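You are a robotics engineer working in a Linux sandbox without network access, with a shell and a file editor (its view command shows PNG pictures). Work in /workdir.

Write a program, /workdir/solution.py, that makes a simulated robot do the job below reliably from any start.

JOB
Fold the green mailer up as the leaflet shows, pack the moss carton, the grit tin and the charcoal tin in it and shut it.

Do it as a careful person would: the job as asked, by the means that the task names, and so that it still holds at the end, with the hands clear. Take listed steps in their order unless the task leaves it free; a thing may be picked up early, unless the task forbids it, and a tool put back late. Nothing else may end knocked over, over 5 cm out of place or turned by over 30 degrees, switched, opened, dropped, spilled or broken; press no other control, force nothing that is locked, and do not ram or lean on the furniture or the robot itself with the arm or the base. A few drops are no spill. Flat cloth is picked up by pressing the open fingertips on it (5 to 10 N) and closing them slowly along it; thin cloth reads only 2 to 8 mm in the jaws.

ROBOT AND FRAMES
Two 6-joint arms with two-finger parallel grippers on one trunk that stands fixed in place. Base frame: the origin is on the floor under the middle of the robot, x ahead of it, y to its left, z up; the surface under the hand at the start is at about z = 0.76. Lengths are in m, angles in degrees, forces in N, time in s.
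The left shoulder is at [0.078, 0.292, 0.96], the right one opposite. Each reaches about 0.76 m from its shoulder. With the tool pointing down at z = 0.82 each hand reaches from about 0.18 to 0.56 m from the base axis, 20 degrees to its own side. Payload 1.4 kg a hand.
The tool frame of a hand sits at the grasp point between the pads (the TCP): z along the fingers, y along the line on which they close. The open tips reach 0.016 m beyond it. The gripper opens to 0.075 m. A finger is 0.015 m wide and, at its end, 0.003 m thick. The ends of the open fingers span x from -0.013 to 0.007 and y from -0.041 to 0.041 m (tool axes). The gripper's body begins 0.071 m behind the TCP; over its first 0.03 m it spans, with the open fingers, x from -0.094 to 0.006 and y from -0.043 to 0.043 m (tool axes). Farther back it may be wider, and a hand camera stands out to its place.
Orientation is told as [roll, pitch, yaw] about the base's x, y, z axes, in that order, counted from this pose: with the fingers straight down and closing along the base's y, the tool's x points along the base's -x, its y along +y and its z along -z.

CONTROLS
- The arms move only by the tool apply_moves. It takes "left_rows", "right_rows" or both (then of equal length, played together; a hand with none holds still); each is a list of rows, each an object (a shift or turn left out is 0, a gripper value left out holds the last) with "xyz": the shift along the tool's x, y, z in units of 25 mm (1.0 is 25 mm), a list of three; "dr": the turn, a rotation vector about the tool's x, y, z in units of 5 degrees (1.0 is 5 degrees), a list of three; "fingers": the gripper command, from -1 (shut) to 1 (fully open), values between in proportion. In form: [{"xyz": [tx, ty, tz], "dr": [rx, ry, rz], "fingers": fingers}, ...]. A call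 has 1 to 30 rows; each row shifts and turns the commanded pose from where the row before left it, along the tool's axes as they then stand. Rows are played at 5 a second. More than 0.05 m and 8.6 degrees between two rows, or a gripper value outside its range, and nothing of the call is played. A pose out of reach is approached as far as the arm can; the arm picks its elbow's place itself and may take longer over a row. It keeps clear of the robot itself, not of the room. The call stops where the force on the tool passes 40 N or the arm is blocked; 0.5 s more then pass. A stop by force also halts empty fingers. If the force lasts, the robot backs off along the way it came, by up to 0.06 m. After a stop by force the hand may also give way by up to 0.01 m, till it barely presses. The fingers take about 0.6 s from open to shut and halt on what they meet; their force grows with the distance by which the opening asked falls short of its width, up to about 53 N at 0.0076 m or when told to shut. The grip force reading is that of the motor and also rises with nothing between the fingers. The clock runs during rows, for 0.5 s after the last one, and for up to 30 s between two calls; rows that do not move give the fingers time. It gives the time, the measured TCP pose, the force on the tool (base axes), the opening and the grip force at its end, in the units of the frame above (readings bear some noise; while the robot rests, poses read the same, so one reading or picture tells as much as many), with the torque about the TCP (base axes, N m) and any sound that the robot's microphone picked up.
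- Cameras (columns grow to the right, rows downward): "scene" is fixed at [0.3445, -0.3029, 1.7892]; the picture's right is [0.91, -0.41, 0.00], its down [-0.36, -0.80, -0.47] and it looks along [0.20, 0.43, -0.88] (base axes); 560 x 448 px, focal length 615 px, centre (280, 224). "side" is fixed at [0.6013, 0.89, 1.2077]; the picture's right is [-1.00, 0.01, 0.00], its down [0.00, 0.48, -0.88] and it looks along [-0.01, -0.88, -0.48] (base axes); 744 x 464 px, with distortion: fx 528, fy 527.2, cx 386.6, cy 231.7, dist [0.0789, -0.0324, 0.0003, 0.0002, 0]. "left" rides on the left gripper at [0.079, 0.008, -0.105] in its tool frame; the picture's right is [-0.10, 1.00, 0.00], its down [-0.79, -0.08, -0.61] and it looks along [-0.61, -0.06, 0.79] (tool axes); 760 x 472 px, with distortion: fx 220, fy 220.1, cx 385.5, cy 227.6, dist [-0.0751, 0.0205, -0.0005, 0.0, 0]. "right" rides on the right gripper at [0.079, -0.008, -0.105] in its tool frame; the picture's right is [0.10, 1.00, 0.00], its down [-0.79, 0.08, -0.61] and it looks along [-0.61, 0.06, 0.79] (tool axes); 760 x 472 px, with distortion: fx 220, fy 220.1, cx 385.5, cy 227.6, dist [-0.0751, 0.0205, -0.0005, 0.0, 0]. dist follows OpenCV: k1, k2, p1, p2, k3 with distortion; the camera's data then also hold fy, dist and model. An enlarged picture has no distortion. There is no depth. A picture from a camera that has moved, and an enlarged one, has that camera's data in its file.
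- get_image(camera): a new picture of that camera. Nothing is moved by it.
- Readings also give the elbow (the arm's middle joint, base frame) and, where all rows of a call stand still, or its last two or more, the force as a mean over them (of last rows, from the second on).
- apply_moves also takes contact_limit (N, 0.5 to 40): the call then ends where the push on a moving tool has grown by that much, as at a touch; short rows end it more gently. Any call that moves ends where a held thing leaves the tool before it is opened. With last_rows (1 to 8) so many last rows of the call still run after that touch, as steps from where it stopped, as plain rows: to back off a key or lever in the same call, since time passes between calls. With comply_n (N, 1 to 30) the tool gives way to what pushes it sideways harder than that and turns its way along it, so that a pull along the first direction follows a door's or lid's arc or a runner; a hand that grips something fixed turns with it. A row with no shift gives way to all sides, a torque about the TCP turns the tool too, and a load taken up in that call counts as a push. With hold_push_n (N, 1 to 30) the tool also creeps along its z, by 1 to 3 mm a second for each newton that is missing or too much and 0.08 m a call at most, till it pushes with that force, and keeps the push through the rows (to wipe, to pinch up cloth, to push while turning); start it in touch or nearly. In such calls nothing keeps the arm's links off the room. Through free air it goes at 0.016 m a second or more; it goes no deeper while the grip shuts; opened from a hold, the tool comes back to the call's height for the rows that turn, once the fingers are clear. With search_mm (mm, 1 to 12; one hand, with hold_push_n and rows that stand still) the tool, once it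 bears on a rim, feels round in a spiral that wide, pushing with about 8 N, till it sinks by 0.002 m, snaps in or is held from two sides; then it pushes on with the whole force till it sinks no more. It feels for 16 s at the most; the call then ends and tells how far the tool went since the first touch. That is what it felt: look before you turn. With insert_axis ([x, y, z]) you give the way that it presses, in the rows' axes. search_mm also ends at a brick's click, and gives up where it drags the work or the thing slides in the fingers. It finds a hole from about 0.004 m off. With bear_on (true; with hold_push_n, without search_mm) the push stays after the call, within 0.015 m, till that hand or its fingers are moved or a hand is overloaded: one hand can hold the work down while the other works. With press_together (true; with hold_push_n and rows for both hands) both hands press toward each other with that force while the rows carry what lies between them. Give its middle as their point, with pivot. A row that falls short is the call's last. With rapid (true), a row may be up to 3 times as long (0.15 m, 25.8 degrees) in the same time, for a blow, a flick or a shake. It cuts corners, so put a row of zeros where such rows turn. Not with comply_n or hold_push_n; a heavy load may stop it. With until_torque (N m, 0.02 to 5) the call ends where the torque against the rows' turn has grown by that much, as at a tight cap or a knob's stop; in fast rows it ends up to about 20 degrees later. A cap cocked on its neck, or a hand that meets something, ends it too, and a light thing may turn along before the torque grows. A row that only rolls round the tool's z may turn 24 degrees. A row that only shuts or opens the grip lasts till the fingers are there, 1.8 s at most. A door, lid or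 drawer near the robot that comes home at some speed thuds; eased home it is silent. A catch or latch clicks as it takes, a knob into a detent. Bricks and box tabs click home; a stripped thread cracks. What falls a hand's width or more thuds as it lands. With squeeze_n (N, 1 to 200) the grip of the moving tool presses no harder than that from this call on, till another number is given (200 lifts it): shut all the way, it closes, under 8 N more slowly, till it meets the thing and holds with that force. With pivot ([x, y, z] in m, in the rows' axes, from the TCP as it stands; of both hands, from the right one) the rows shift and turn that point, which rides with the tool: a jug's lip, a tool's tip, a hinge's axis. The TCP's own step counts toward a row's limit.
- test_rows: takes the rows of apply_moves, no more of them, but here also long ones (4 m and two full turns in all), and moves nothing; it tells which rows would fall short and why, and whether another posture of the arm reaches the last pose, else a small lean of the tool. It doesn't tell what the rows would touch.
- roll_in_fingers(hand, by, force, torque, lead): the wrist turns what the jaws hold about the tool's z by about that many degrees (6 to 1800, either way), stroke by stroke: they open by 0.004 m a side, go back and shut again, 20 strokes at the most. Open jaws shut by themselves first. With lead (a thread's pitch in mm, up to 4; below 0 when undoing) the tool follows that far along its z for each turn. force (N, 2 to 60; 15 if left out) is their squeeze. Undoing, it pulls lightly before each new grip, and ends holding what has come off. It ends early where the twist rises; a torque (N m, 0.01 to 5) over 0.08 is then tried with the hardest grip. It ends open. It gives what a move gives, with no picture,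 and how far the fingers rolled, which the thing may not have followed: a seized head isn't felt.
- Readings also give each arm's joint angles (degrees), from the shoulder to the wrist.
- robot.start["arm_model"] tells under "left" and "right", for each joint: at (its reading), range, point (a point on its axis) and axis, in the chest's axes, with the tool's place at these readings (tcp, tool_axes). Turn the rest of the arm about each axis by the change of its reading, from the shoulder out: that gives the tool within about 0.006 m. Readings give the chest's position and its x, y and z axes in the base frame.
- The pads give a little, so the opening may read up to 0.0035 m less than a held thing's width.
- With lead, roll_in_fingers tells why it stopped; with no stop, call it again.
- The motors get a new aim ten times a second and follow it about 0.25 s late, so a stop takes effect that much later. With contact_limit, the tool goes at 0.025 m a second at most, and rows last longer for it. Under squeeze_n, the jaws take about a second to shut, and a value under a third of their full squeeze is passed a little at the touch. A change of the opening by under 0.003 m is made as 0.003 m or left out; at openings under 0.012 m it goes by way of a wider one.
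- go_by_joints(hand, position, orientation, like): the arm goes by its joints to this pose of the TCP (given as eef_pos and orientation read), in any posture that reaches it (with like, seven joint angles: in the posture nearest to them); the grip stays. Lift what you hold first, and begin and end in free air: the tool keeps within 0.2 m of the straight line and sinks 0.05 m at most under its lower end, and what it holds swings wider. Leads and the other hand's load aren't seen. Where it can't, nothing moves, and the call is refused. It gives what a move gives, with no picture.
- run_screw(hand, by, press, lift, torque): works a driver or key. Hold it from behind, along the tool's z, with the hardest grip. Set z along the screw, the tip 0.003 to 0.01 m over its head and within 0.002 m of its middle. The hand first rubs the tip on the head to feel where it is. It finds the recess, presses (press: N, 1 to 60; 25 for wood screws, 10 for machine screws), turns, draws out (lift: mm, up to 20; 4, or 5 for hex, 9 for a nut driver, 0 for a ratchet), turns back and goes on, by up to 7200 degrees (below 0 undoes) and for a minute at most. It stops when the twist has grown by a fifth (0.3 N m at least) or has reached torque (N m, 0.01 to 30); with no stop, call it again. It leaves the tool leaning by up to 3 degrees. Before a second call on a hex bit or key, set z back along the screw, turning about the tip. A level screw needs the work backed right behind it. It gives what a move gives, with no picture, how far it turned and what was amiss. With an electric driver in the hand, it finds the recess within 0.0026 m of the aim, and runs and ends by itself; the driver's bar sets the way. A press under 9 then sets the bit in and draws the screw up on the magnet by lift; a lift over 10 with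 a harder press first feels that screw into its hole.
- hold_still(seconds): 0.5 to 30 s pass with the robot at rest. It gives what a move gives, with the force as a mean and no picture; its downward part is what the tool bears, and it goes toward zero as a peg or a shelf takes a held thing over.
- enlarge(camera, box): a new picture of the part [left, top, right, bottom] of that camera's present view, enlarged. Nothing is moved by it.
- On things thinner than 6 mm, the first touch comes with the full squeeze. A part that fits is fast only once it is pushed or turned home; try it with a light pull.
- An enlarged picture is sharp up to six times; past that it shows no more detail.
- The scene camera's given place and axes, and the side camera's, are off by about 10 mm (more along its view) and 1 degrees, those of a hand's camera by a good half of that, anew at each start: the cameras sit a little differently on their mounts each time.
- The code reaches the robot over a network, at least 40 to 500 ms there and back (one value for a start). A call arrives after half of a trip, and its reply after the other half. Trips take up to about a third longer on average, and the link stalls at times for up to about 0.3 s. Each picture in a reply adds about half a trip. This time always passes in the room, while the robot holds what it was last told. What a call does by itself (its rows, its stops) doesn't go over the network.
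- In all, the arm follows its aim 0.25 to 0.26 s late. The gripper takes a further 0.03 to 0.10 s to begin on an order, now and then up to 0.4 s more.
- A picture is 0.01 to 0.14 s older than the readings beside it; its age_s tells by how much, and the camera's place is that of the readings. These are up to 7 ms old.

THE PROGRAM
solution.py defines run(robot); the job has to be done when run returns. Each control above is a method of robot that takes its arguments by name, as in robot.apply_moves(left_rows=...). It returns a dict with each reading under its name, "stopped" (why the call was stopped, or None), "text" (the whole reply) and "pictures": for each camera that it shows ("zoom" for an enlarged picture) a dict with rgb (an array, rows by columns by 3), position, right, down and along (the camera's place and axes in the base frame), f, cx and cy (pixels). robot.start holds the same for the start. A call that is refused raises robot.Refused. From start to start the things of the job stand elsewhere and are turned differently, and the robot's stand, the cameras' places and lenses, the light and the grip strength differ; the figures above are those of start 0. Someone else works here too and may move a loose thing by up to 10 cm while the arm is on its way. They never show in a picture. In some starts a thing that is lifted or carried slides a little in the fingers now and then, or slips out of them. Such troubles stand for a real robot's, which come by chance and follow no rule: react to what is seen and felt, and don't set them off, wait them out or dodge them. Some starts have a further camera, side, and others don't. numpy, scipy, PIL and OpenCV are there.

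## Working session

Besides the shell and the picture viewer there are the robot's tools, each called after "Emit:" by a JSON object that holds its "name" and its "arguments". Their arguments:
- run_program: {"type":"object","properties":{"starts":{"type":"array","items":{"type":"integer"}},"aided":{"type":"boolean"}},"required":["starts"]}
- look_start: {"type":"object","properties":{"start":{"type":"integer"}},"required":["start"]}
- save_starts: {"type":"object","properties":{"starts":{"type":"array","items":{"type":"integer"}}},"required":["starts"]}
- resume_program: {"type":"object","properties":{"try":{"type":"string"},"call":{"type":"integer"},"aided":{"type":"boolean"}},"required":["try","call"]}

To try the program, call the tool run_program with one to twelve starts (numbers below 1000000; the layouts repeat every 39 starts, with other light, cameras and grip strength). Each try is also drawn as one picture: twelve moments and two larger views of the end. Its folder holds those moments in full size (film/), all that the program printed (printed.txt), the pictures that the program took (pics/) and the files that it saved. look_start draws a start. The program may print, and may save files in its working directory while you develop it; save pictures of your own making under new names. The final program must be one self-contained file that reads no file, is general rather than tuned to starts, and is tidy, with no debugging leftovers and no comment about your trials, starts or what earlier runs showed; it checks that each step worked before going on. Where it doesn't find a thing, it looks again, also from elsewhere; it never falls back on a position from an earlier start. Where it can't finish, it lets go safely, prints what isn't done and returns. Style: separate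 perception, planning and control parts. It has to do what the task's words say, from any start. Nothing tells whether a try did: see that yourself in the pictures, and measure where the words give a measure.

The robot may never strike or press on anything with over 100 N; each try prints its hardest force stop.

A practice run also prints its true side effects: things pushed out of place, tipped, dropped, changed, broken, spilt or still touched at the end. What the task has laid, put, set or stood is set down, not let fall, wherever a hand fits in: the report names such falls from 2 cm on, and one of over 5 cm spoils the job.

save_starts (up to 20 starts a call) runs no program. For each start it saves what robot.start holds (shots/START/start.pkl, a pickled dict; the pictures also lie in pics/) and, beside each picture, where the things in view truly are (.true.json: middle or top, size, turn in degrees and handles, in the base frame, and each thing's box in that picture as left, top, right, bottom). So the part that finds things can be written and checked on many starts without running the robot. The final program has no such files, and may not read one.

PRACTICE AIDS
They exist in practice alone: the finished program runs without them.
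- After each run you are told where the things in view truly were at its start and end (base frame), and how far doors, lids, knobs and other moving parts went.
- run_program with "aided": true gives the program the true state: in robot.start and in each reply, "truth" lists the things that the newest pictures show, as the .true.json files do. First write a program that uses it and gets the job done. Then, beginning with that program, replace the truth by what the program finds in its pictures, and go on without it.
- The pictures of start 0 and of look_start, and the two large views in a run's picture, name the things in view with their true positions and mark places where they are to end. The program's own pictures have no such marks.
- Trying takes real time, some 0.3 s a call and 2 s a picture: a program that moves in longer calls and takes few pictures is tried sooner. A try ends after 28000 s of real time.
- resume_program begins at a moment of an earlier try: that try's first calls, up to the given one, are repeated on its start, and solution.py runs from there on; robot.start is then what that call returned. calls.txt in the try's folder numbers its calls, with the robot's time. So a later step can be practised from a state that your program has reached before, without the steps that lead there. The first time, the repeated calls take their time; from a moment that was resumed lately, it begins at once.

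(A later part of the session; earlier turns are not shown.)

```bash
cd /workdir; sed -n 1,400p src/c_plan.py
```

```text
# ======================================================================================
# Planning
# ======================================================================================

class Block:
    """A box that the arms keep a distance from."""

    def __init__(self, low, high, distance, pose=np.eye(4)):
        self.low, self.high, self.distance, self.pose = np.array(low), np.array(high), distance, pose

    def gaps(self, points):
        local = (points - self.pose[:3, 3]) @ self.pose[:3, :3]
        beyond = np.maximum(self.low - local, local - self.high)
        return norm(np.maximum(beyond, 0)) + np.minimum(beyond.max(-1), 0) - self.distance


BEAM = Block([-0.2, -0.43, 0.83], [0.185, 0.43, 0.893], 0.008)
WORK_PLACES = [(0, 0, 0), (-12, 0, 0), (12, 0.02, 0), (0, 0, 0.05), (0, -0.03, 0)]  # turn and shift


class Room:
    """The table's edges, the tray and the goods, and the blocks that stand for what is around them."""

    def __init__(self, front, left):
        self.front, self.left, self.tray = front, left, None
        self.goods, self.contents = {}, {}  # poses outside the mailer, and poses in its frame
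        self.table = Block([front - 0.02, -2, 0], [2, 2, TABLE], 0)
        self.around = [BEAM, Block([-1, left + 0.01, 0], [2, 2, 0.93], 0.008),
                       Block([-1, -2, 0], [2, left - TABLE_WIDTH - 0.02, 0.9], 0.008),
                       Block([0, -2, -1], [2, 2, 0.32], 0, frame(turn(Y, 28), [front + 0.505, 0, TABLE]))]

    @property
    def on_tray(self):
        return [] if self.tray is None else [Block([*-TRAY, 0], [*TRAY, 0.01], 0.001, self.tray)]

    def note(self, name, pose, mailer):
        """Keep a good's pose; None if it is in a hand."""
        self.goods.pop(name, None)
        self.contents.pop(name, None)
        if pose is not None and PANELS['floor'].outside(carry(inverse(mailer.pose), pose[:3, 3])) < -0.012:
            self.contents[name] = inverse(mailer.pose) @ pose
        elif pose is not None:
            self.goods[name] = pose

    def poses(self, mailer):
        return self.goods | {name: mailer.pose @ pose for name, pose in self.contents.items()}

    def blocks(self, poses):
        """The blocks that stand for goods, by name."""
        return {name: Block(np.multiply(GOODS[name], [-0.5, -0.5, 0]), np.multiply(GOODS[name], [0.5, 0.5, 1]),
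                            0.002, pose) for name, pose in poses.items()}

    def grid(self, cell, margin=0.005):
        """Places along x and along y that cover the table up to the leaflet."""
        return (np.arange(self.front + margin, self.front + 0.51 - margin, cell),
                np.arange(self.left - TABLE_WIDTH + margin, self.left - margin, cell))

    def settled(self, pose, mailer):
        """A good's pose at the height of what it stands on: the mailer's floor, the tray or the table."""
        place, height = pose[:3, 3], 0
        if PANELS['floor'].outside(carry(inverse(mailer.pose), place)) < 0:
            height = CARD
        elif self.tray is None or (abs(carry(inverse(self.tray), place)[:2]) < TRAY).all():
            height = TRAY_FLOOR
        return frame(pose[:3, :3], [*place[:2], TABLE + height])

    def free_spots(self, name, mailer):
        """Poses in which a good can stand on the tray or on the bare table, the nearest first."""
        start = self.poses(mailer)[name]
        others = [block for other, block in self.blocks(self.goods).items() if other != name]
        places = sorted(itertools.product(*self.grid(0.05)), key=lambda place: norm(place - start[:2, 3]))
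        for place, yaw in itertools.product([start[:2, 3], *places], (20, -10, 50, -40, 80, -70)):
            pose = self.settled(on_table(*place, yaw), mailer)
            outline = footprint(name, pose)
            rim = (abs(carry(inverse(self.tray), outline)[:, :2]) - TRAY).max(1)
            if ((rim.max() < -0.01 or rim.min() > 0.025) and place[0] > max(self.front + 0.08, 0.33)
                    and place[1] > self.left - TABLE_WIDTH + 0.07
                    and norm(EDGES.placed(mailer, Z)[0] - pose[:3, 3]).min() > 0.1
                    and all(block.gaps(outline).min() > 0.012 for block in others)):
                yield pose

    def clearance(self, mailer):
        """The least room between the mailer and the tray or the goods."""
        outline = EDGES.placed(mailer, Z)[0]
        blocks = [*self.on_tray, *self.blocks(self.goods).values()]
        return min((block.gaps(outline).min() for block in blocks), default=1)

    def prying_place(self, blank):
        """The shift to the nearest place for the blank at which its front edge is on the table or well over its brink."""
        def flaw(shift):
            moved = blank.moved(frame(place=shift) @ blank.pose)
            near, far = sorted(moved.at(-120.7, v)[0] for v in (-45, 45))
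            on_brink = min(self.front + 0.014 - near, max(far + 0.008 - self.front, self.front - 0.045 - near))
            reach = EDGES.placed(moved, Z)[0].max(0)
            spare = min(self.clearance(moved), self.front + 0.525 - reach[0], self.left + 0.01 - reach[1])
            return (norm(shift) + 20 * (max(0.287 - near, on_brink, 0) + max(0.004 - spare, 0))
                    + 4 * max(moved.pose[0, 3] - 0.42, 0) + 2 * max(moved.pose[1, 3] - 0.24, 0))

        return min((mm(x, y, 0) for x in range(-100, 170, 10) for y in range(-60, 100, 15)), key=flaw)

    def work_place(self, mailer, yaw, variant):
        """A pose that suits both hands: close to the tray and well on the table."""
        turned, ahead, aside = WORK_PLACES[variant % len(WORK_PLACES)]
        x = np.clip(0.41 + ahead, self.front + 0.075, self.front + 0.22 + ahead / 2)
        poses = [on_table(x, y + aside, yaw + turned) for y in np.arange(0.4, min(self.left - 0.485, 0.02), -0.005)]
        clear = [self.clearance(mailer.moved(frame(place=-aside * Y) @ pose))
                 > np.interp(pose[1, 3], [0.17, 0.25], [0.036, 0.02]) for pose in poses]
        return poses[max(np.argmin(clear + [False]) - 1, 0)]


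def lean(pitch, roll, spin):
    """A tool orientation that points forward by pitch and to the left by roll."""
    return turn(Y, -np.asarray(pitch)) @ turn(X, roll) @ turn(Z, spin) @ Arm.DOWN


def around(best, reach, step=10):
    """Values near a preferred one, each with its cost."""
    return [(best + k * step, (k * step / 30) ** 2) for k in range(-(reach // step), reach // step + 1)]


def either(*values):
    return [(value, 0) for value in values]


def postures(pose, pitches, rolls, spins):
    """Tool orientations in a frame and their costs, from choices of pitch, roll and spin."""
    choices = np.array(list(itertools.product(pitches, rolls, spins)))
    return pose[:3, :3] @ lean(*choices[..., 0].T), choices[..., 1].sum(1)


def any_posture():
    """Tool orientations that lean any way, and their costs."""
    choices = [(tilt, heading, spin) for tilt in (0, 15, 30, 40, 50, 60)
               for heading in range(0, 360, {0: 360, 15: 45}.get(tilt, 20)) for spin in range(-150, 151, 30)]
    tilt, heading, spin = np.array(choices, float).T
    return turn(Z, heading) @ lean(tilt, 0, spin - heading), (tilt / 45) ** 2 + (spin / 150) ** 2


ANY_POSTURE = any_posture()


class Way:
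    """A waypoint of the fingers, and the mailer as it stands when they are there.

    push is the force to exert; touch names the panels that the fingers may meet; facing is the
    direction in which the place lies from the shut tips; swing turns the tool with its work;
    point is the part of the tool that is meant; checks is how often its arrival there is measured
    and corrected, and dwell how long it then stays.
    """

    def __init__(self, place, mailer, opening=0., push=np.zeros(3), touch=(), facing=np.zeros(3),
                 swing=np.eye(3), spin=0., point=TIP, speed=0.08, checks=0, dwell=0.):
        self.place, self.mailer, self.opening, self.push = place, mailer, opening, push
        self.touch, self.facing, self.swing, self.point = touch, facing, swing, point
        self.spin, self.speed, self.checks, self.dwell = spin, speed, checks, dwell

    def but(self, **changes):
        return Way(**vars(self) | changes)

    def poses(self, rotations):
        rotations = self.swing @ rotations @ turn(Z, -self.spin)
        bulk = abs(self.facing @ rotations) @ mm(6, 2.5, 0)
        return frame(rotations, self.place - bulk[..., None] * self.facing - rotations @ self.point)


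class Stroke:
    """Waypoints of one hand with the tool orientation that was chosen for them."""

    def __init__(self, hand, ways, rotation, margin=0., cost=0.):
        self.hand, self.ways, self.rotation, self.margin, self.cost = hand, ways, rotation, margin, cost
        self.score = min(margin, 0.008) - 0.002 * cost
        self.poses = np.array([way.poses(rotation) for way in ways])

    def part(self, start, end=None):
        return Stroke(self.hand, self.ways[start:end], self.rotation, self.margin, self.cost)

    def but(self, **changes):
        return Stroke(self.hand, [way.but(**changes) for way in self.ways], self.rotation, self.margin, self.cost)

    def along(self, *ways):
        """Other waypoints for the same hand in the same orientation."""
        return Stroke(self.hand, list(ways), self.rotation)

    def moved(self, move):
        return self.along(*(way.but(place=carry(move, way.place), swing=move[:3, :3] @ way.swing,
                                    mailer=way.mailer.moved(move @ way.mailer.pose)) for way in self.ways))


def ranked(strokes):
    if not strokes:
        raise NoWay('no hand gets at the place')
    return sorted(strokes, key=lambda stroke: -stroke.score)


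def first_of(plan, *choices):
    """The result of planning for the first combination of choices that allows it."""
    for choice in itertools.product(*choices):
        with contextlib.suppress(NoWay):
            return plan(*choice)
    raise NoWay('no hand gets at the place')


def matching(picks, puts):
    """The best pair of strokes that hold a good in the same way."""
    pairs = [(pick, puts[grasp]) for grasp, pick in picks.items() if grasp in puts]
    if not pairs:
        raise NoWay('no grasp suits both places')
    return max(pairs, key=lambda pair: pair[0].score + pair[1].score)


def sphere_gaps(centres, radii, others, other_radii):
    """The least gap from each of several sets of spheres to another set."""
    squares = (centres ** 2).sum(-1)[..., None] + (others ** 2).sum(-1) - 2 * centres @ others.T
    return (np.sqrt(np.maximum(squares, 0)) - radii[:, None] - other_radii).min((-1, -2))


class Planner:
    """Chooses orientations and paths that are within reach and clear of everything."""

    APART = 0.028
    LAG = 0.115  # how far the motors' aim may lie from the tool before the arm counts as blocked
    TOLERANCE = np.array([[0.003], [0.009]])

    def __init__(self, arms, room):
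        self.arms, self.room = arms, room
        self.random = np.random.default_rng(0)
        depth = TIP[2] - gripper_balls(0)[:, 2]
        self.keep = np.full(len(arms['left'].balls(Arm.DRAWN_AT, 0)[1]), 0.015)
        self.keep[:GRIPPER] = np.minimum(0.08 * depth - 0.001, 0.008)

    def margins(self, hand, joints, opening, mailer, other, touch=(), keep=None):
        """How much more room than needed the arm has at several postures: from the rest, from the card."""
        centres, radii = self.arms[hand].balls(joints, opening)
        needed = radii + (self.keep if keep is None else keep)
        gaps = np.min([block.gaps(centres) for block in self.room.around], 0)
        near = np.min([block.gaps(centres) for block in [self.room.table] + self.room.on_tray], 0)
        first = FINGERS if 'table' in touch else 0
        gaps[:, first:] = np.minimum(gaps, near)[:, first:]
        for name, block in self.room.blocks(self.room.poses(mailer)).items():
            first = FINGERS if name in touch else 0
            gaps[:, first:] = np.minimum(gaps[:, first:], block.gaps(centres[:, first:]))
        card = np.full(len(joints), np.inf)
        for name, pose in mailer.frames.items():
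            part = slice(FINGERS if name in touch else 0, -8)
            local = (centres[:, part] - pose[:3, 3]) @ pose[:3, :3]
            gap = np.hypot(np.maximum(PANELS[name].outside(local), 0), local[..., 2]) - CARD / 2
            card = np.minimum(card, (gap - needed[part]).min(1))
        itself = (norm(centres[:, -12:] - centres[:, GRIPPER - 1, None]) - radii[-12:]).min(1) - 0.04
        least = np.minimum((gaps - needed).min(1), itself)
        if other is not None:
            least = np.minimum(least, sphere_gaps(centres, radii, *other) - self.APART)
        return np.array([least, card])

    def swept(self, stroke):
        """The spheres that an arm fills in the course of a stroke."""
        arm = self.arms[stroke.hand]
        parts = [arm.balls(arm.joints_at(pose), way.opening) for pose, way in zip(stroke.poses, stroke.ways)]
        return tuple(np.concatenate(part) for part in zip(*parts))

    def strokes(self, hand, ways, choices, other=None):
        """All orientations in which a hand can follow waypoints, the best one first."""
        arm, (rotations, costs) = self.arms[hand], choices
        margins = np.full((2, len(costs)), np.inf)
        for way in ways:
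            poses = way.poses(rotations)
            aims = arm.motor_aim(poses, way.push, way.point)
            leeway = np.minimum(arm.leeway(aims), arm.leeway(arm.joints_at(poses)))
            lag = np.nan_to_num(norm((arm.forward(aims) - arm.forward(arm.motor_aim(poses)))[..., :3, 3]))
            margins[0] = np.min([margins[0], leeway / 1000 - 0.005, (self.LAG - lag) / 3], 0)
        for way in [ways[-1], *ways[:-1]]:
            alive = (margins > -self.TOLERANCE).all(0)
            if alive.any():
                joints = arm.joints_at(way.poses(rotations[alive]))
                margins[:, alive] = np.minimum(margins[:, alive], self.margins(
                    hand, joints, way.opening, way.mailer, other, way.touch))
        alive, margins = (margins > -self.TOLERANCE).all(0), margins.min(0)
        best = np.argsort(0.002 * costs - np.minimum(margins, 0.008))
        best = best[alive[best]][:60]
        return [Stroke(hand, ways, rotations[i], margins[i], costs[i]) for i in best]

    def team(self, holds, *tasks):
        """The best stroke to hold with, and for each task the best stroke that is clear of it."""
        def thinned(strokes, count):
            return [(s, self.swept(Stroke(s.hand, s.ways[::-2], s.rotation) if len(s.ways) > 5 else s))
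                    for s in strokes[:count // 2] + strokes[count // 2::max(1, 2 * len(strokes) // count)]]

        tasks = [thinned(strokes, 24) for strokes in tasks]
        best, best_score = None, -np.inf
        for hold, held in thinned(holds, 60):
            if hold.score + sum(task[0][0].score for task in tasks) <= best_score:
                break
            team, score = [hold], hold.score
            for task in tasks:
                pick, pick_score = None, -np.inf
                for work, balls in task:
                    if work.score > pick_score:
                        spare = sphere_gaps(*balls, *held) - self.APART
                        if spare > 0 and work.score + min(spare - 0.015, 0) / 2 > pick_score:
                            pick, pick_score = work, work.score + min(spare - 0.015, 0) / 2
                team, score = team + [pick], score + pick_score
            if score > best_score:
                best, best_score = team, score
        if best is None:
            raise NoWay('the hands would be in the way of each other')
        return best

    def path(self, hand, start, goal, opening, mailer, other, load=0.):
        """Closely spaced joint angles that lead from one posture to another, or None."""
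        arm = self.arms[hand]
        ends = np.array([start, goal])
        poses = arm.base @ arm.forward(ends)
        keep = np.maximum(self.keep + 0.008, 0.014)
        keep[:2] += load
        allowed = np.minimum(self.margins(hand, ends, opening, mailer, other, keep=keep), 0)[:, None] - 0.002

        def clear(joints):
            tips = carry(arm.base @ arm.forward(joints), TIP)
            away = norm(tips[:, None] - carry(poses, TIP))
            bound = np.maximum(allowed + 0.15 * away, np.minimum(allowed + 0.4 * away, -0.013)).min(2)
            return (self.margins(hand, joints, opening, mailer, other, keep=keep) >= np.minimum(bound, 0)).all(0)

        def travel(joints, others):
            return norm(arm.balls(joints, 0)[0][..., ::9, :] - arm.balls(others, 0)[0][..., ::9, :]).max(-1)

        def leg(a, b, spacing):
            return np.linspace(a, b, int(travel(a, b) / spacing) + 2)

        if clear(leg(start, goal, 0.008)).all():
            return leg(start, goal, 0.02)
        for count, scatter in ((40, 1), (120, 1.5), (240, 2.5)):
            nodes = self.stopovers(arm, ends, poses, count, scatter)
            nodes = np.vstack([ends, nodes[clear(nodes)]])
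            marks = arm.balls(nodes, 0)[0][:, ::9]
            lengths = norm(marks[:, None] - marks).max(-1) + 0.03
            checked = set()
            for _ in range(6 * count):
                before = dijkstra(lengths, indices=1, return_predecessors=True)[1]
                if before[0] < 0:
                    break
                route = [0]
                while route[-1] != 1:
                    route.append(before[route[-1]])
                for i, j in zip(route, route[1:]):
                    if (i, j) not in checked and not clear(leg(nodes[i], nodes[j], 0.008)).all():
                        lengths[i, j] = lengths[j, i] = np.inf
                        break
                    checked.add((i, j))
                else:
                    return np.vstack([leg(nodes[i], nodes[j], 0.02) for i, j in zip(route, route[1:])])
        return None

    def survey_poses(self, hand, blank, seat, other, count=6):
        """Poses like those of the work, as unlike as can be, from which a hand sees the blank."""
        arm, draw = self.arms[hand], lambda low, high: self.random.uniform(low, high, 600)
        rotations = lean(draw(-15, 40), -arm.side * draw(-10, 55), draw(-100, 100))
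        tips = np.c_[draw(0.32, 0.55), blank.pose[1, 3] + draw(-0.14, 0.14), TABLE + draw(0.07, 0.15)]
        poses = frame(rotations, tips - rotations @ TIP)
        poses = poses[arm.leeway(arm.solve(poses)) > 10]
        poses = poses[self.margins(hand, arm.solve(poses), WIDE, blank, other).min(0) > 0.03]
        rays = unit(carry(inverse(poses @ seat)[:, None], carry(blank.pose, EDGES.points[EDGES.cut][::6])))
        seen = ((abs(rays[..., 0]) < 1.5 * rays[..., 2]) & (abs(rays[..., 1]) < 0.95 * rays[..., 2])).mean(1)
        poses = poses[np.argsort(-seen)[:max(count, len(poses) // 2)]]
        joints = arm.solve(poses) * [1.5, 1, 1, 1, 1, 0.5]
        chosen = [0]
        while len(chosen) < count:
            chosen.append(norm(joints[:, None] - joints[chosen]).min(1).argmax())
        return poses[sorted(chosen, key=lambda i: joints[i, 5])]

    def stopovers(self, arm, ends, poses, count, scatter):
        """Postures to pass through: drawn back from either end, or raised between them."""
        drawn = [frame(place=distance * way) @ pose for pose in poses
                 for way in (Z, -pose[:3, 2], unit(Z - pose[:3, 2]), unit(Z - X), unit(Z + arm.side * Y))
                 for distance in (0.03, 0.06, 0.1, 0.16, 0.22)]
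        shares = np.clip(self.random.uniform(-0.3, 1.3, (count, 1)), 0, 1)
        joints = ends[0] + shares * (ends[1] - ends[0])
        joints[:, 3:] += self.random.normal(0, 10 * scatter, (count, 3))
        shifts = self.random.normal([-0.02, 0.03 * arm.side, 0.08], 0.04 * scatter, (count, 3))
        nodes = arm.joints_at(np.vstack([drawn, frame(place=shifts) @ arm.base @ arm.forward(joints)]))
        return nodes[arm.leeway(nodes) > 3]


CREASE = 0.9  # N m that one metre of fresh crease takes before it gives
HOLD = 0.032
GENTLE = 0.022  # m/s at which a tip may meet the table
STAGES = 4  # waypoints of a slide


def springs_to(peak):
    """The angle at which a crease comes to rest after it was bent to another."""
    return 0.62 * peak - 9


def resistance(name, radius, start, angle):
    """The force, at a distance from a crease that rests at one angle, that holds it at another."""
    share = np.clip((angle - start) / max(20, 1.5 * start), 0, 1 - max(angle, 0) / 400)
    return share * CREASE * np.ptp(PANELS[name].outline @ PANELS[name].axis) / radius
```

```bash
cd /workdir; sed -n 400,760p src/c_plan.py
```

```text
def above(way, rise, **changes):
    return way.but(place=way.place + rise * Z, **changes)


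def press_ways(mailer, spot, force, later=(), height=0.025):
    """Come down on a flat panel and press on it, clear of the mailer's later states too."""
    place, touch = mailer.at(*spot, 3), ['floor', 'left outer', 'right outer', 'table']
    landed = Way(place, mailer.level, 0, -2 * Z, touch, -Z, speed=GENTLE)
    return [Way(place + height * Z, mailer.level), above(landed, 0.005, push=0 * Z, speed=0.06), landed,
            *(landed.but(mailer=state.level, push=-force * Z, speed=0.06) for state in (mailer, *later))]


def drag_ways(mailer, shift):
    """Press on the flat blank and slide it along, against its friction on the table."""
    ways = press_ways(mailer, (0, 0), 10)
    start, moved = ways[-1], mailer.moved(frame(place=shift) @ mailer.pose)
    pull = start.but(push=start.push + 5 * unit(shift), speed=0.08)
    end = start.but(place=start.place + shift, mailer=moved, speed=0.08)
    return [*ways, pull, end.but(push=pull.push, checks=3), end, Way(end.place + 0.02 * Z, moved)]


def front_grip_ways(mailer, v, angles=()):
    """Come down over the front wall, grip it and turn it to the given angles."""
    def way(angle, slant=0., height=36, opening=0.):
        turned = mailer.folded({'front': angle})
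        return Way(turned.at(-56.5 - height, v, 0, 'front'), turned, opening, touch=['front'],
                   swing=turn(mailer.along(Y), angle + slant - 90))

    start = mailer.angles['front']
    slant = np.clip(80 - start, 0, 8)
    over = way(start, slant, 64, HOLD)
    return [over.but(place=over.place + 0.022 * Z, touch=()), way(start, slant, 36, HOLD), way(start + slant),
            *map(way, angles)]


def side_grip_ways(mailer, hand, u):
    """Come down over a finished side wall and grip it."""
    touch = side_parts(hand)
    return [Way(mailer.at(u, SIDE[hand] * 89.9, z), mailer, opening, touch=touch * (z < 70))
            for z, opening in ((82, 0.04), (32, 0.04), (32, 0))]


def ear_grip_ways(mailer, hand):
    """Come down over a back ear, grip it, and stand the back wall upright by it."""
    ear = f'{hand} back ear'
    upright = mailer.folded({'back': 93, ear: max(mailer.angles[ear], 88)})

    def way(share, height=35, opening=0.):
        state = mailer.folded({name: mailer.angles[name] + share * (upright.angles[name] - mailer.angles[name])
                               for name in ('back', ear)})
        return Way(state.at(56.5 + height, SIDE[hand] * 124, 0, ear), state, opening, touch=[ear] * (height < 70),
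                   swing=state.frames[ear][:3, :3] @ upright.frames[ear][:3, :3].T, speed=0.06)

    return [way(0, 84, HOLD), way(0, 35, HOLD), way(0), way(0.5), way(1)]


def carried(way, move):
    """The waypoint of a gripping hand after it has moved the mailer."""
    return Way(carry(move, way.place), way.mailer.moved(move @ way.mailer.pose), touch=way.touch,
               swing=move[:3, :3] @ way.swing)


def carrying(ways, moves):
    """The waypoints of a grip and of moves made with it; the end of a slide is checked."""
    return ways + [carried(ways[-1], move).but(checks=3 * (index == STAGES - 1)) for index, move in enumerate(moves)]


def slide(start, goal):
    """The moves that lead the mailer in stages from one pose to another."""
    return [blend(start, goal, share) @ inverse(start) for share in np.linspace(0, 1, STAGES + 1)[1:]]


def rolled(mailer, hand, angle, pivot):
    """The move that raises one side of the mailer."""
    return hinge(mailer.at(0, -SIDE[hand] * pivot), mailer.along(X), SIDE[hand] * angle)


def fold_ways(mailer, name, spot, goal, touch=(), sag=0., dwell=0.5):
    """Push a panel round its crease with the shut tips, hold it there, and let it spring back.

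    Where the fingers' flanks may touch the panels, the tips pass lower by up to sag.
    """
    panel, start = PANELS[name], mailer.angles[name]
    radius = norm(np.cross(mm(*spot, 0) - panel.point, panel.axis))
    rest = max(start, springs_to(min(goal, 150)))

    def way(angle, standoff=0., loaded_from=start):
        state = mailer.folded({name: angle})
        facing = state.frames[name][:3, 2]
        place = state.at(*spot, panel=name) - facing * (CARD / 2 + standoff) - sag * cosd(min(angle, 90)) * Z
        flank = [name] if standoff == 0 and goal - angle > 45 else []
        return Way(place, state, push=resistance(name, radius, loaded_from, angle) * facing,
                   touch=[*touch, *flank], facing=facing)

    angles = np.linspace(start, goal, int((goal - start) / 20) + 2)
    return [way(start, 0.02 + sag), *map(way, angles[:-1]), way(goal).but(checks=4, dwell=dwell),
            way((goal + rest) / 2, 0, rest), way(rest, 0, rest), way(rest, 0.014 + sag, rest)]


def lever_ways(mailer, v, finger, peak):
    """Stand one finger on the floor, pinch the front wall's edge with the other, and tip the hand."""
    far = TIP - finger * 0.035 * Y

    def way(angle, height=0, force=0, reach=0, opening=WIDE, speed=0.05):
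        swing = turn(mailer.along(Y), angle)
        return Way(mailer.at(-51.5, v, 3 + height) - swing @ mailer.along(mm(reach, 0, 0)),
                   mailer.folded({'front': angle}), opening, -force * Z, ['floor', 'front', 'table'],
                   swing=swing, point=far + finger * mm(0, reach, 0), speed=speed)

    return [way(0, 25), way(0, 5), way(0, 0, 5, 36, speed=GENTLE), way(0, 0, 18, 14),
            *(way(a, 0, 19, 10 - min(2 * a, 28), 0, 0.03) for a in np.linspace(3, peak, 6)),
            way(peak, 0, 16), way(peak), way(peak, 30).but(mailer=mailer.folded({'front': springs_to(peak)}))]


def wedge_ways(mailer, v, finger, goal=132):
    """Raise the front wall from under its edge on the slanted inner face of an open finger."""
    opening, start = 0.055, max(mailer.angles['front'], 0)
    depth = np.clip(64 * sind(start) - 2, 5, 12)

    def way(angle, force=0., back=0., lower=depth, speed=0.05):
        out, up = mailer.along([-cosd(angle), 0, sind(angle)]), mailer.along([sind(angle), 0, cosd(angle)])
        on_edge = 0.0642 * out + mailer.along(mm(0.3 * lower, 0, -lower))
        on_face = 0.053 * out - CARD / 2 * up + mailer.along(mm(0, 0, 1.5))
        place = mailer.at(-56.5, v, 0) + on_edge + np.clip((angle - 50) / 30, 0, 1) * (on_face - on_edge)
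        grip = 2.8 / np.tan(np.radians(min(22 + angle, 90))) * (back == 0)
        return Way(place - mailer.along(mm(back, 0, 0)), mailer.folded({'front': angle}), opening,
                   force * up - grip * out, ['front', 'left front ear', 'right front ear', 'table'],
                   point=TIP + finger * opening / 2 * Y, speed=speed)

    rest = springs_to(goal)
    angles = [start, start + 4, *np.linspace(start + 12, goal, 8)]
    ways = [way(a, resistance('front', 0.055, start, a)).but(checks=int(a > 30)) for a in angles]
    return [way(start, 0, 12, depth - 22), way(start, 0, 12, speed=GENTLE), *ways[:-1],
            ways[-1].but(checks=4, dwell=1), way((goal + rest) / 2, 0.7), way(rest, 0, 16)]


def heave_ways(mailer, lifted, hand, u):
    """Slip the shut tips under the lifted side of the mailer, and swing its outer wall up on them.

    Where the upper crease has given way already, they push on the outer wall itself.
    """
    side = SIDE[hand]
    touch = side_parts(hand)

    def way(v, z, angle, force):
        state = mailer.folded({touch[0]: angle})
        return Way(mailer.at(u, side * v, z), state, push=force * state.frames[touch[0]][:3, 2], touch=touch)

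    rise = [(186, 18, 30, 1), (168, 34, 40, 1.3), (146, 50, 50, 1.6), (122, 56, 66, 2)]
    if mailer.angles[touch[1]] > 25:
        rise = [(148, 8, 12, 0), (145, 21, 26, 3), (137, 34, 42, 3), (122, 49, 64, 2)]
    return [way(245, 15, 0, 0).but(mailer=lifted), way(200, 9, 0, 0).but(mailer=lifted), *(way(*stage) for stage in rise),
            way(106, 56, 82, 2), way(95, 54, 92, 2), way(115, 56, 72, 0.7), way(145, 52, 50, 0),
            way(175, 55, 48, 0)]


def lid_way(mailer, angle, start=0., out=0):
    """The open left hand astride the lid's far corner, its lower finger bearing the back wall."""
    opening, force = 0.05, resistance('back', 0.184, start, angle)
    state = mailer.folded({'back': angle, 'lid': max(mailer.angles['lid'], 12 * force)})
    place = state.at(240, 50 + out, -1.5 - 20 * max(cosd(angle), 0), 'tuck')
    place[2] = max(place[2], TABLE + 0.009)
    return Way(place, state, opening, force * state.frames['lid'][:3, 2], ['lid', 'tuck'],
               spin=-min(angle, 95) * 0.9, point=TIP + opening / 2 * Y)


def lift_ways(mailer):
    """Raise the back wall by the lid for the first time, and set it back to where it rests."""
    return [*(lid_way(mailer, angle, out=-4) for angle in (10, 24, 38, 52, 66, 82)),
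            lid_way(mailer, 28, 28, -4), lid_way(mailer, 28, 28, 50)]


def swing_ways(mailer, peak):
    """Take the lid's corner from the side and swing the back wall well past upright."""
    start, rest = mailer.angles['back'], springs_to(peak) - 6
    angles = np.linspace(start, peak, 7)
    return [lid_way(mailer, start, start, 50), *(lid_way(mailer, angle, min(start, 30)) for angle in angles[:-1]),
            lid_way(mailer, peak, 30).but(checks=4, dwell=8), *(lid_way(mailer, angle, rest) for angle in (110, 88)),
            *(lid_way(mailer, rest, rest, out) for out in (0, 50))]


def ear_ways(mailer, name, peak):
    """Turn an ear in; a back ear overhangs the tips at first, and takes its wall along as it goes."""
    hand, end, _ = name.split()
    ways = fold_ways(mailer, name, (80 if end == 'back' else -82, SIDE[hand] * 128), peak, dwell=3)
    if end == 'front':
        return ways
    first = ways[0].but(place=np.maximum(ways[0].place, [-1, -1, TABLE + 0.012]))
    return [first.but(place=first.place + mailer.along(mm(18, SIDE[hand] * 22, 10))),
            *(way.but(touch=[name]) for way in (first, ways[1])),
            *(way.but(mailer=way.mailer.folded({'back': 92}), touch=[name]) for way in ways[2:-3]), *ways[-3:]]


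def side_parts(hand):
    return [f'{hand} {part}' for part in ('outer', 'top', 'inner', 'front ear', 'back ear')]


def roll_over_ways(mailer, hand, u=20):
    """Turn an inner wall over with one finger while the other keeps the outer wall up, then pinch.

    The finger keeps away from the upper crease: bent too far, it sets the tabs on the floor.
    """
    side, touch = SIDE[hand], side_parts(hand)
    outer, top, inner = walls = touch[:3]
    start, bent = mailer.angles[outer], mailer.angles[top] + mailer.angles[inner]

    def way(place, state, force):
        rim = side * carry(inverse(mailer.pose), state.at(u, side * 158.3, 0, outer))[1]
        opening = np.clip(max(rim, 0.0933) + 0.0057 - side * carry(inverse(mailer.pose), place)[1], 0.026, WIDE)
        return Way(place, state, opening, force * state.frames[inner][:3, 2], touch,
                   swing=turn(mailer.along(X), -side * np.interp(state.angles[inner], [50, 80], [10, 3])),
                   point=TIP - side * opening / 2 * Y, speed=0.05)

    def stand(angle, standoff=0):
        state = mailer.folded({outer: angle})
        if start + bent > 105:
            return way(state.at(u, side * 197, -1.5 - 1.5 * standoff, inner), state, 0)
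        return way(state.at(u, side * 227.6, 0, inner) + mailer.along(mm(0, side * (3 + standoff), -18)), state, 0)

    def bend(first, second, radius):
        state = mailer.folded({outer: 90, top: first, inner: second} | ({'back': 91} if first > 55 else {}))
        return way(state.at(u, side * (165.2 + radius), -1.5, inner), state, min(first / 20, 1) * 120 / (radius + 6))

    bends = [(4, 4, 30), (20, 15, 30), (38, 28, 31), (52, 42, 32), (58, 56, 36), (62, 72, 42), (64, 86, 48), (66, 98, 50)]
    done = sum(first + second < bent - 10 for first, second, _ in bends[:4])
    rolled = mailer.folded(dict.fromkeys(walls, 90) | {'back': 91})
    return [stand(start, 16), *map(stand, np.linspace(start, max(start, 76), 3)),
            *(bend(*bends[max(index, done)]) for index in range(len(bends))),
            Way(mailer.at(u, side * 89.9, 16), rolled, 0, touch=touch, speed=0.03)]


GRASP_TILTS = np.array([-30, -20, -10, 0, 10, 20, 25, 30, 35, 40, 45.])
GRASPS = lean(GRASP_TILTS, 0, 0), ((GRASP_TILTS - 30) / 30) ** 2
GRASP_HEIGHT = mm(0, 0, 7)
BERTHS = {'moss carton': (4, -34, -34), 'grit tin': (4, 27, 1), 'charcoal tin': (10, 54, 44)}  # u, v lowered, v final


def pick_ways(mailer, name, pose, roll=0):
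    """Come down round a good and lift it; the tool's orientation counts from the good's frame."""
    width = GOODS[name][1]
    down = Way(carry(pose, GRASP_HEIGHT + mm(0, 0, abs(roll) / 4)), mailer, min(width + 0.02, WIDE),
               touch=[name, 'table', 'floor'], swing=pose[:3, :3] @ turn(X, roll), speed=0.04)
    if PANELS['floor'].outside(carry(inverse(mailer.pose), pose[:3, 3])) < 0:
        down = down.but(opening=width + 0.01, touch=[*down.touch, *GOODS])
        return [above(down, 0.07), down, above(down, 0.075, opening=width, speed=0.08)]
    return [above(down, 0.045), down, above(down, 0.05, opening=width, speed=0.08)]


def put_ways(lowered, final, height):
    """Lower a held good from a height, slide it to its place, set it down and leave it."""
    loose = final.but(opening=final.opening + 0.005)
    return [above(lowered, height, touch=['lid', 'tuck']), above(lowered, 0.03, speed=0.08), above(lowered, 0.003),
            above(final, 0.003), final.but(push=-1.5 * Z, speed=GENTLE), loose,
            above(loose, 0.025), above(loose, height + 0.005, speed=0.1)]


def stow_ways(mailer, name, heading):
    """Put a good in its berth; it comes down a little to the side and pushes the earlier ones along."""
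    u, *vs = BERTHS[name]
    lowered, final = (Way(mailer.at(u, v, 3) + GRASP_HEIGHT, mailer, GOODS[name][1], speed=speed,
                          touch=['floor', 'lid', 'tuck', 'table', *GOODS], swing=mailer.pose[:3, :3] @ turn(Z, heading))
                      for v, speed in zip(vs, (0.05, 0.03)))
    return put_ways(lowered, final, 0.075)


def set_down_ways(mailer, name, pose):
    way = pick_ways(mailer, name, pose)[1].but(opening=GOODS[name][1])
    return put_ways(way, way, 0.05)


def in_berth(name, pose):
    """Whether a good, at a pose in the mailer's frame, leaves room for the others, the wings and the tuck flap."""
    u, v, _ = pose[:3, 3] * 1000
    low, high = {'moss carton': (-64, -20), 'grit tin': (-18, 14), 'charcoal tin': (28, 64)}[name]
    askew = 0 if name in ROUND else abs(wrap(yaw_of(pose), 180))
    return low < v < high and 500 * GOODS[name][0] - 54 < u < 35 and askew < 28


def twist_ways(mailer, v, give, peak):
    """Grip the tuck flap at its edge and turn the hand about its crease, while the lid gives way."""
    start, rest = mailer.angles['tuck'], springs_to(peak)

    def way(angle, opening=0., out=0.):
        share = np.clip((angle - rest) / (peak - rest), 0, 1)
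        state = mailer.folded({'tuck': angle, 'lid': mailer.angles['lid'] - give * share})
        pull = (resistance('tuck', 0.109, start, angle) + give * share / 14) * state.frames['lid'][:3, 2]
        return Way(state.at(264, v, 0, 'tuck'), state, opening, -pull, touch=['tuck'] * (out == 0),
                   swing=state.frames['tuck'][:3, :3] @ upright.T, point=TIP + out * Z)

    upright = mailer.pose[:3, :3] @ turn(Y, -90)
    loose = way(rest).but(push=0 * Z)
    return [way(start, HOLD, 0.05), way(start, HOLD), *map(way, np.linspace(start, peak, 7)),
            way((peak + rest) / 2).but(push=0 * Z), loose, loose.but(opening=0.02),
            loose.but(opening=0.02, point=TIP + 0.05 * Z)]


def curl_ways(mailer, hand, finger, peak):
    """Sweep a wing round with the nearer finger, and pinch it toward the lid that the other backs."""
    name, side, radius = f'{hand} wing', SIDE[hand], 42
    start, ahead = mailer.angles[name], mailer.frames['lid'][:3, 2]

    def way(angle, standoff=0., opening=None, load=1):
        state = mailer.folded({name: angle})
        facing = state.frames[name][:3, 2]
        place = state.at(184, side * (83 + radius), -1.5 - standoff, name) - 0.003 * max(cosd(angle), 0) * ahead
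        backed = (place - mailer.at(184, 0, -1.5, 'lid')) @ ahead
        opening = opening or (backed + np.interp(angle, [90, 140], [0.008, 0]) if angle > 90 else 0.05)
        force = load * resistance(name, radius / 1000, start, angle) * (facing - min(facing @ ahead, 0) * ahead)
        return Way(place, state, opening, force, [name, 'lid'] * (standoff == 0),
                   point=TIP + finger * opening / 2 * Y, speed=0.06)

    pinch = way(peak)
    loose = Way(pinch.place + (0.066 - pinch.opening) * ahead, mailer.folded({name: 92}), 0.072,
                touch=[name, 'lid'], point=TIP + finger * 0.036 * Y)
    return [way(start, 16), *map(way, np.linspace(start, peak, 9)[:-1]), pinch, loose,
            loose.but(place=loose.place + mailer.along(mm(0, side * 70, 0)), touch=())]


def shut_ways(mailer, finger, v):
    """Take the roof that lid and tuck make between the fingers, lead the tuck in, and press."""
    start, rest = mailer.angles['lid'], mailer.angles['tuck']
    touch = ['lid', 'tuck']

    def roof(lid, tuck, pitch, reach, force=0.):
        state = mailer.folded({'lid': lid, 'tuck': tuck})
        swing = turn(mailer.along(Y), -pitch)
        near, across = state.at(230.5 + reach, v, -1.5, 'tuck'), swing @ mailer.along(X)
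        normal = state.frames['lid'][:3, 2]
        opening = (state.at(230.5, v, -1.5, 'lid') - near) @ normal / (across @ normal)
        opening = max(opening + 0.003, 0.047) if lid < 20 else opening
        return Way(near, state, opening, force * (normal * (lid > 20) - Z), touch,
                   swing=swing, point=TIP + finger * opening / 2 * Y, speed=0.04)

    def press(lid, force, rise=0.):
        state = mailer.folded({'lid': lid, 'tuck': np.interp(lid, [62, 90], [105, 91])})
        return Way(state.at(192, v, -1.5, 'lid') + rise * Z, state, 0.062, -force * Z, touch,
                   swing=turn(mailer.along(Y), np.interp(lid, [62, 90], [-12, 2])),
                   point=TIP - finger * 0.031 * Y, speed=0.03)

    home = [press(90, 5), press(90, 14), press(90, 0), press(90, 0, 0.04)]
    if start > 62:
        return [press(start, 0, 0.03), press(start, 1), *home]
    leading = [(24, 106, -2, 40, 1.5), (40, 108, 8, 38, 1), (52, 111, 16, 36, 1), (62, 111, 20, 34, 1)]
    pitch = np.interp(start, [15, 62], [-4, 20])
    first = roof(start, rest, pitch, 42)
    return [above(first, 0.03, touch=()), first,
            *(roof(start, max(rest, tuck), pitch, 42, force) for tuck, force in ((72, 1), (90, 2.2))),
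            roof(start + 6, 104, pitch - 2, 42, 2.5), *(roof(*stage) for stage in leading if stage[0] > start + 6),
            press(68, 2), press(80, 3), *home]
```

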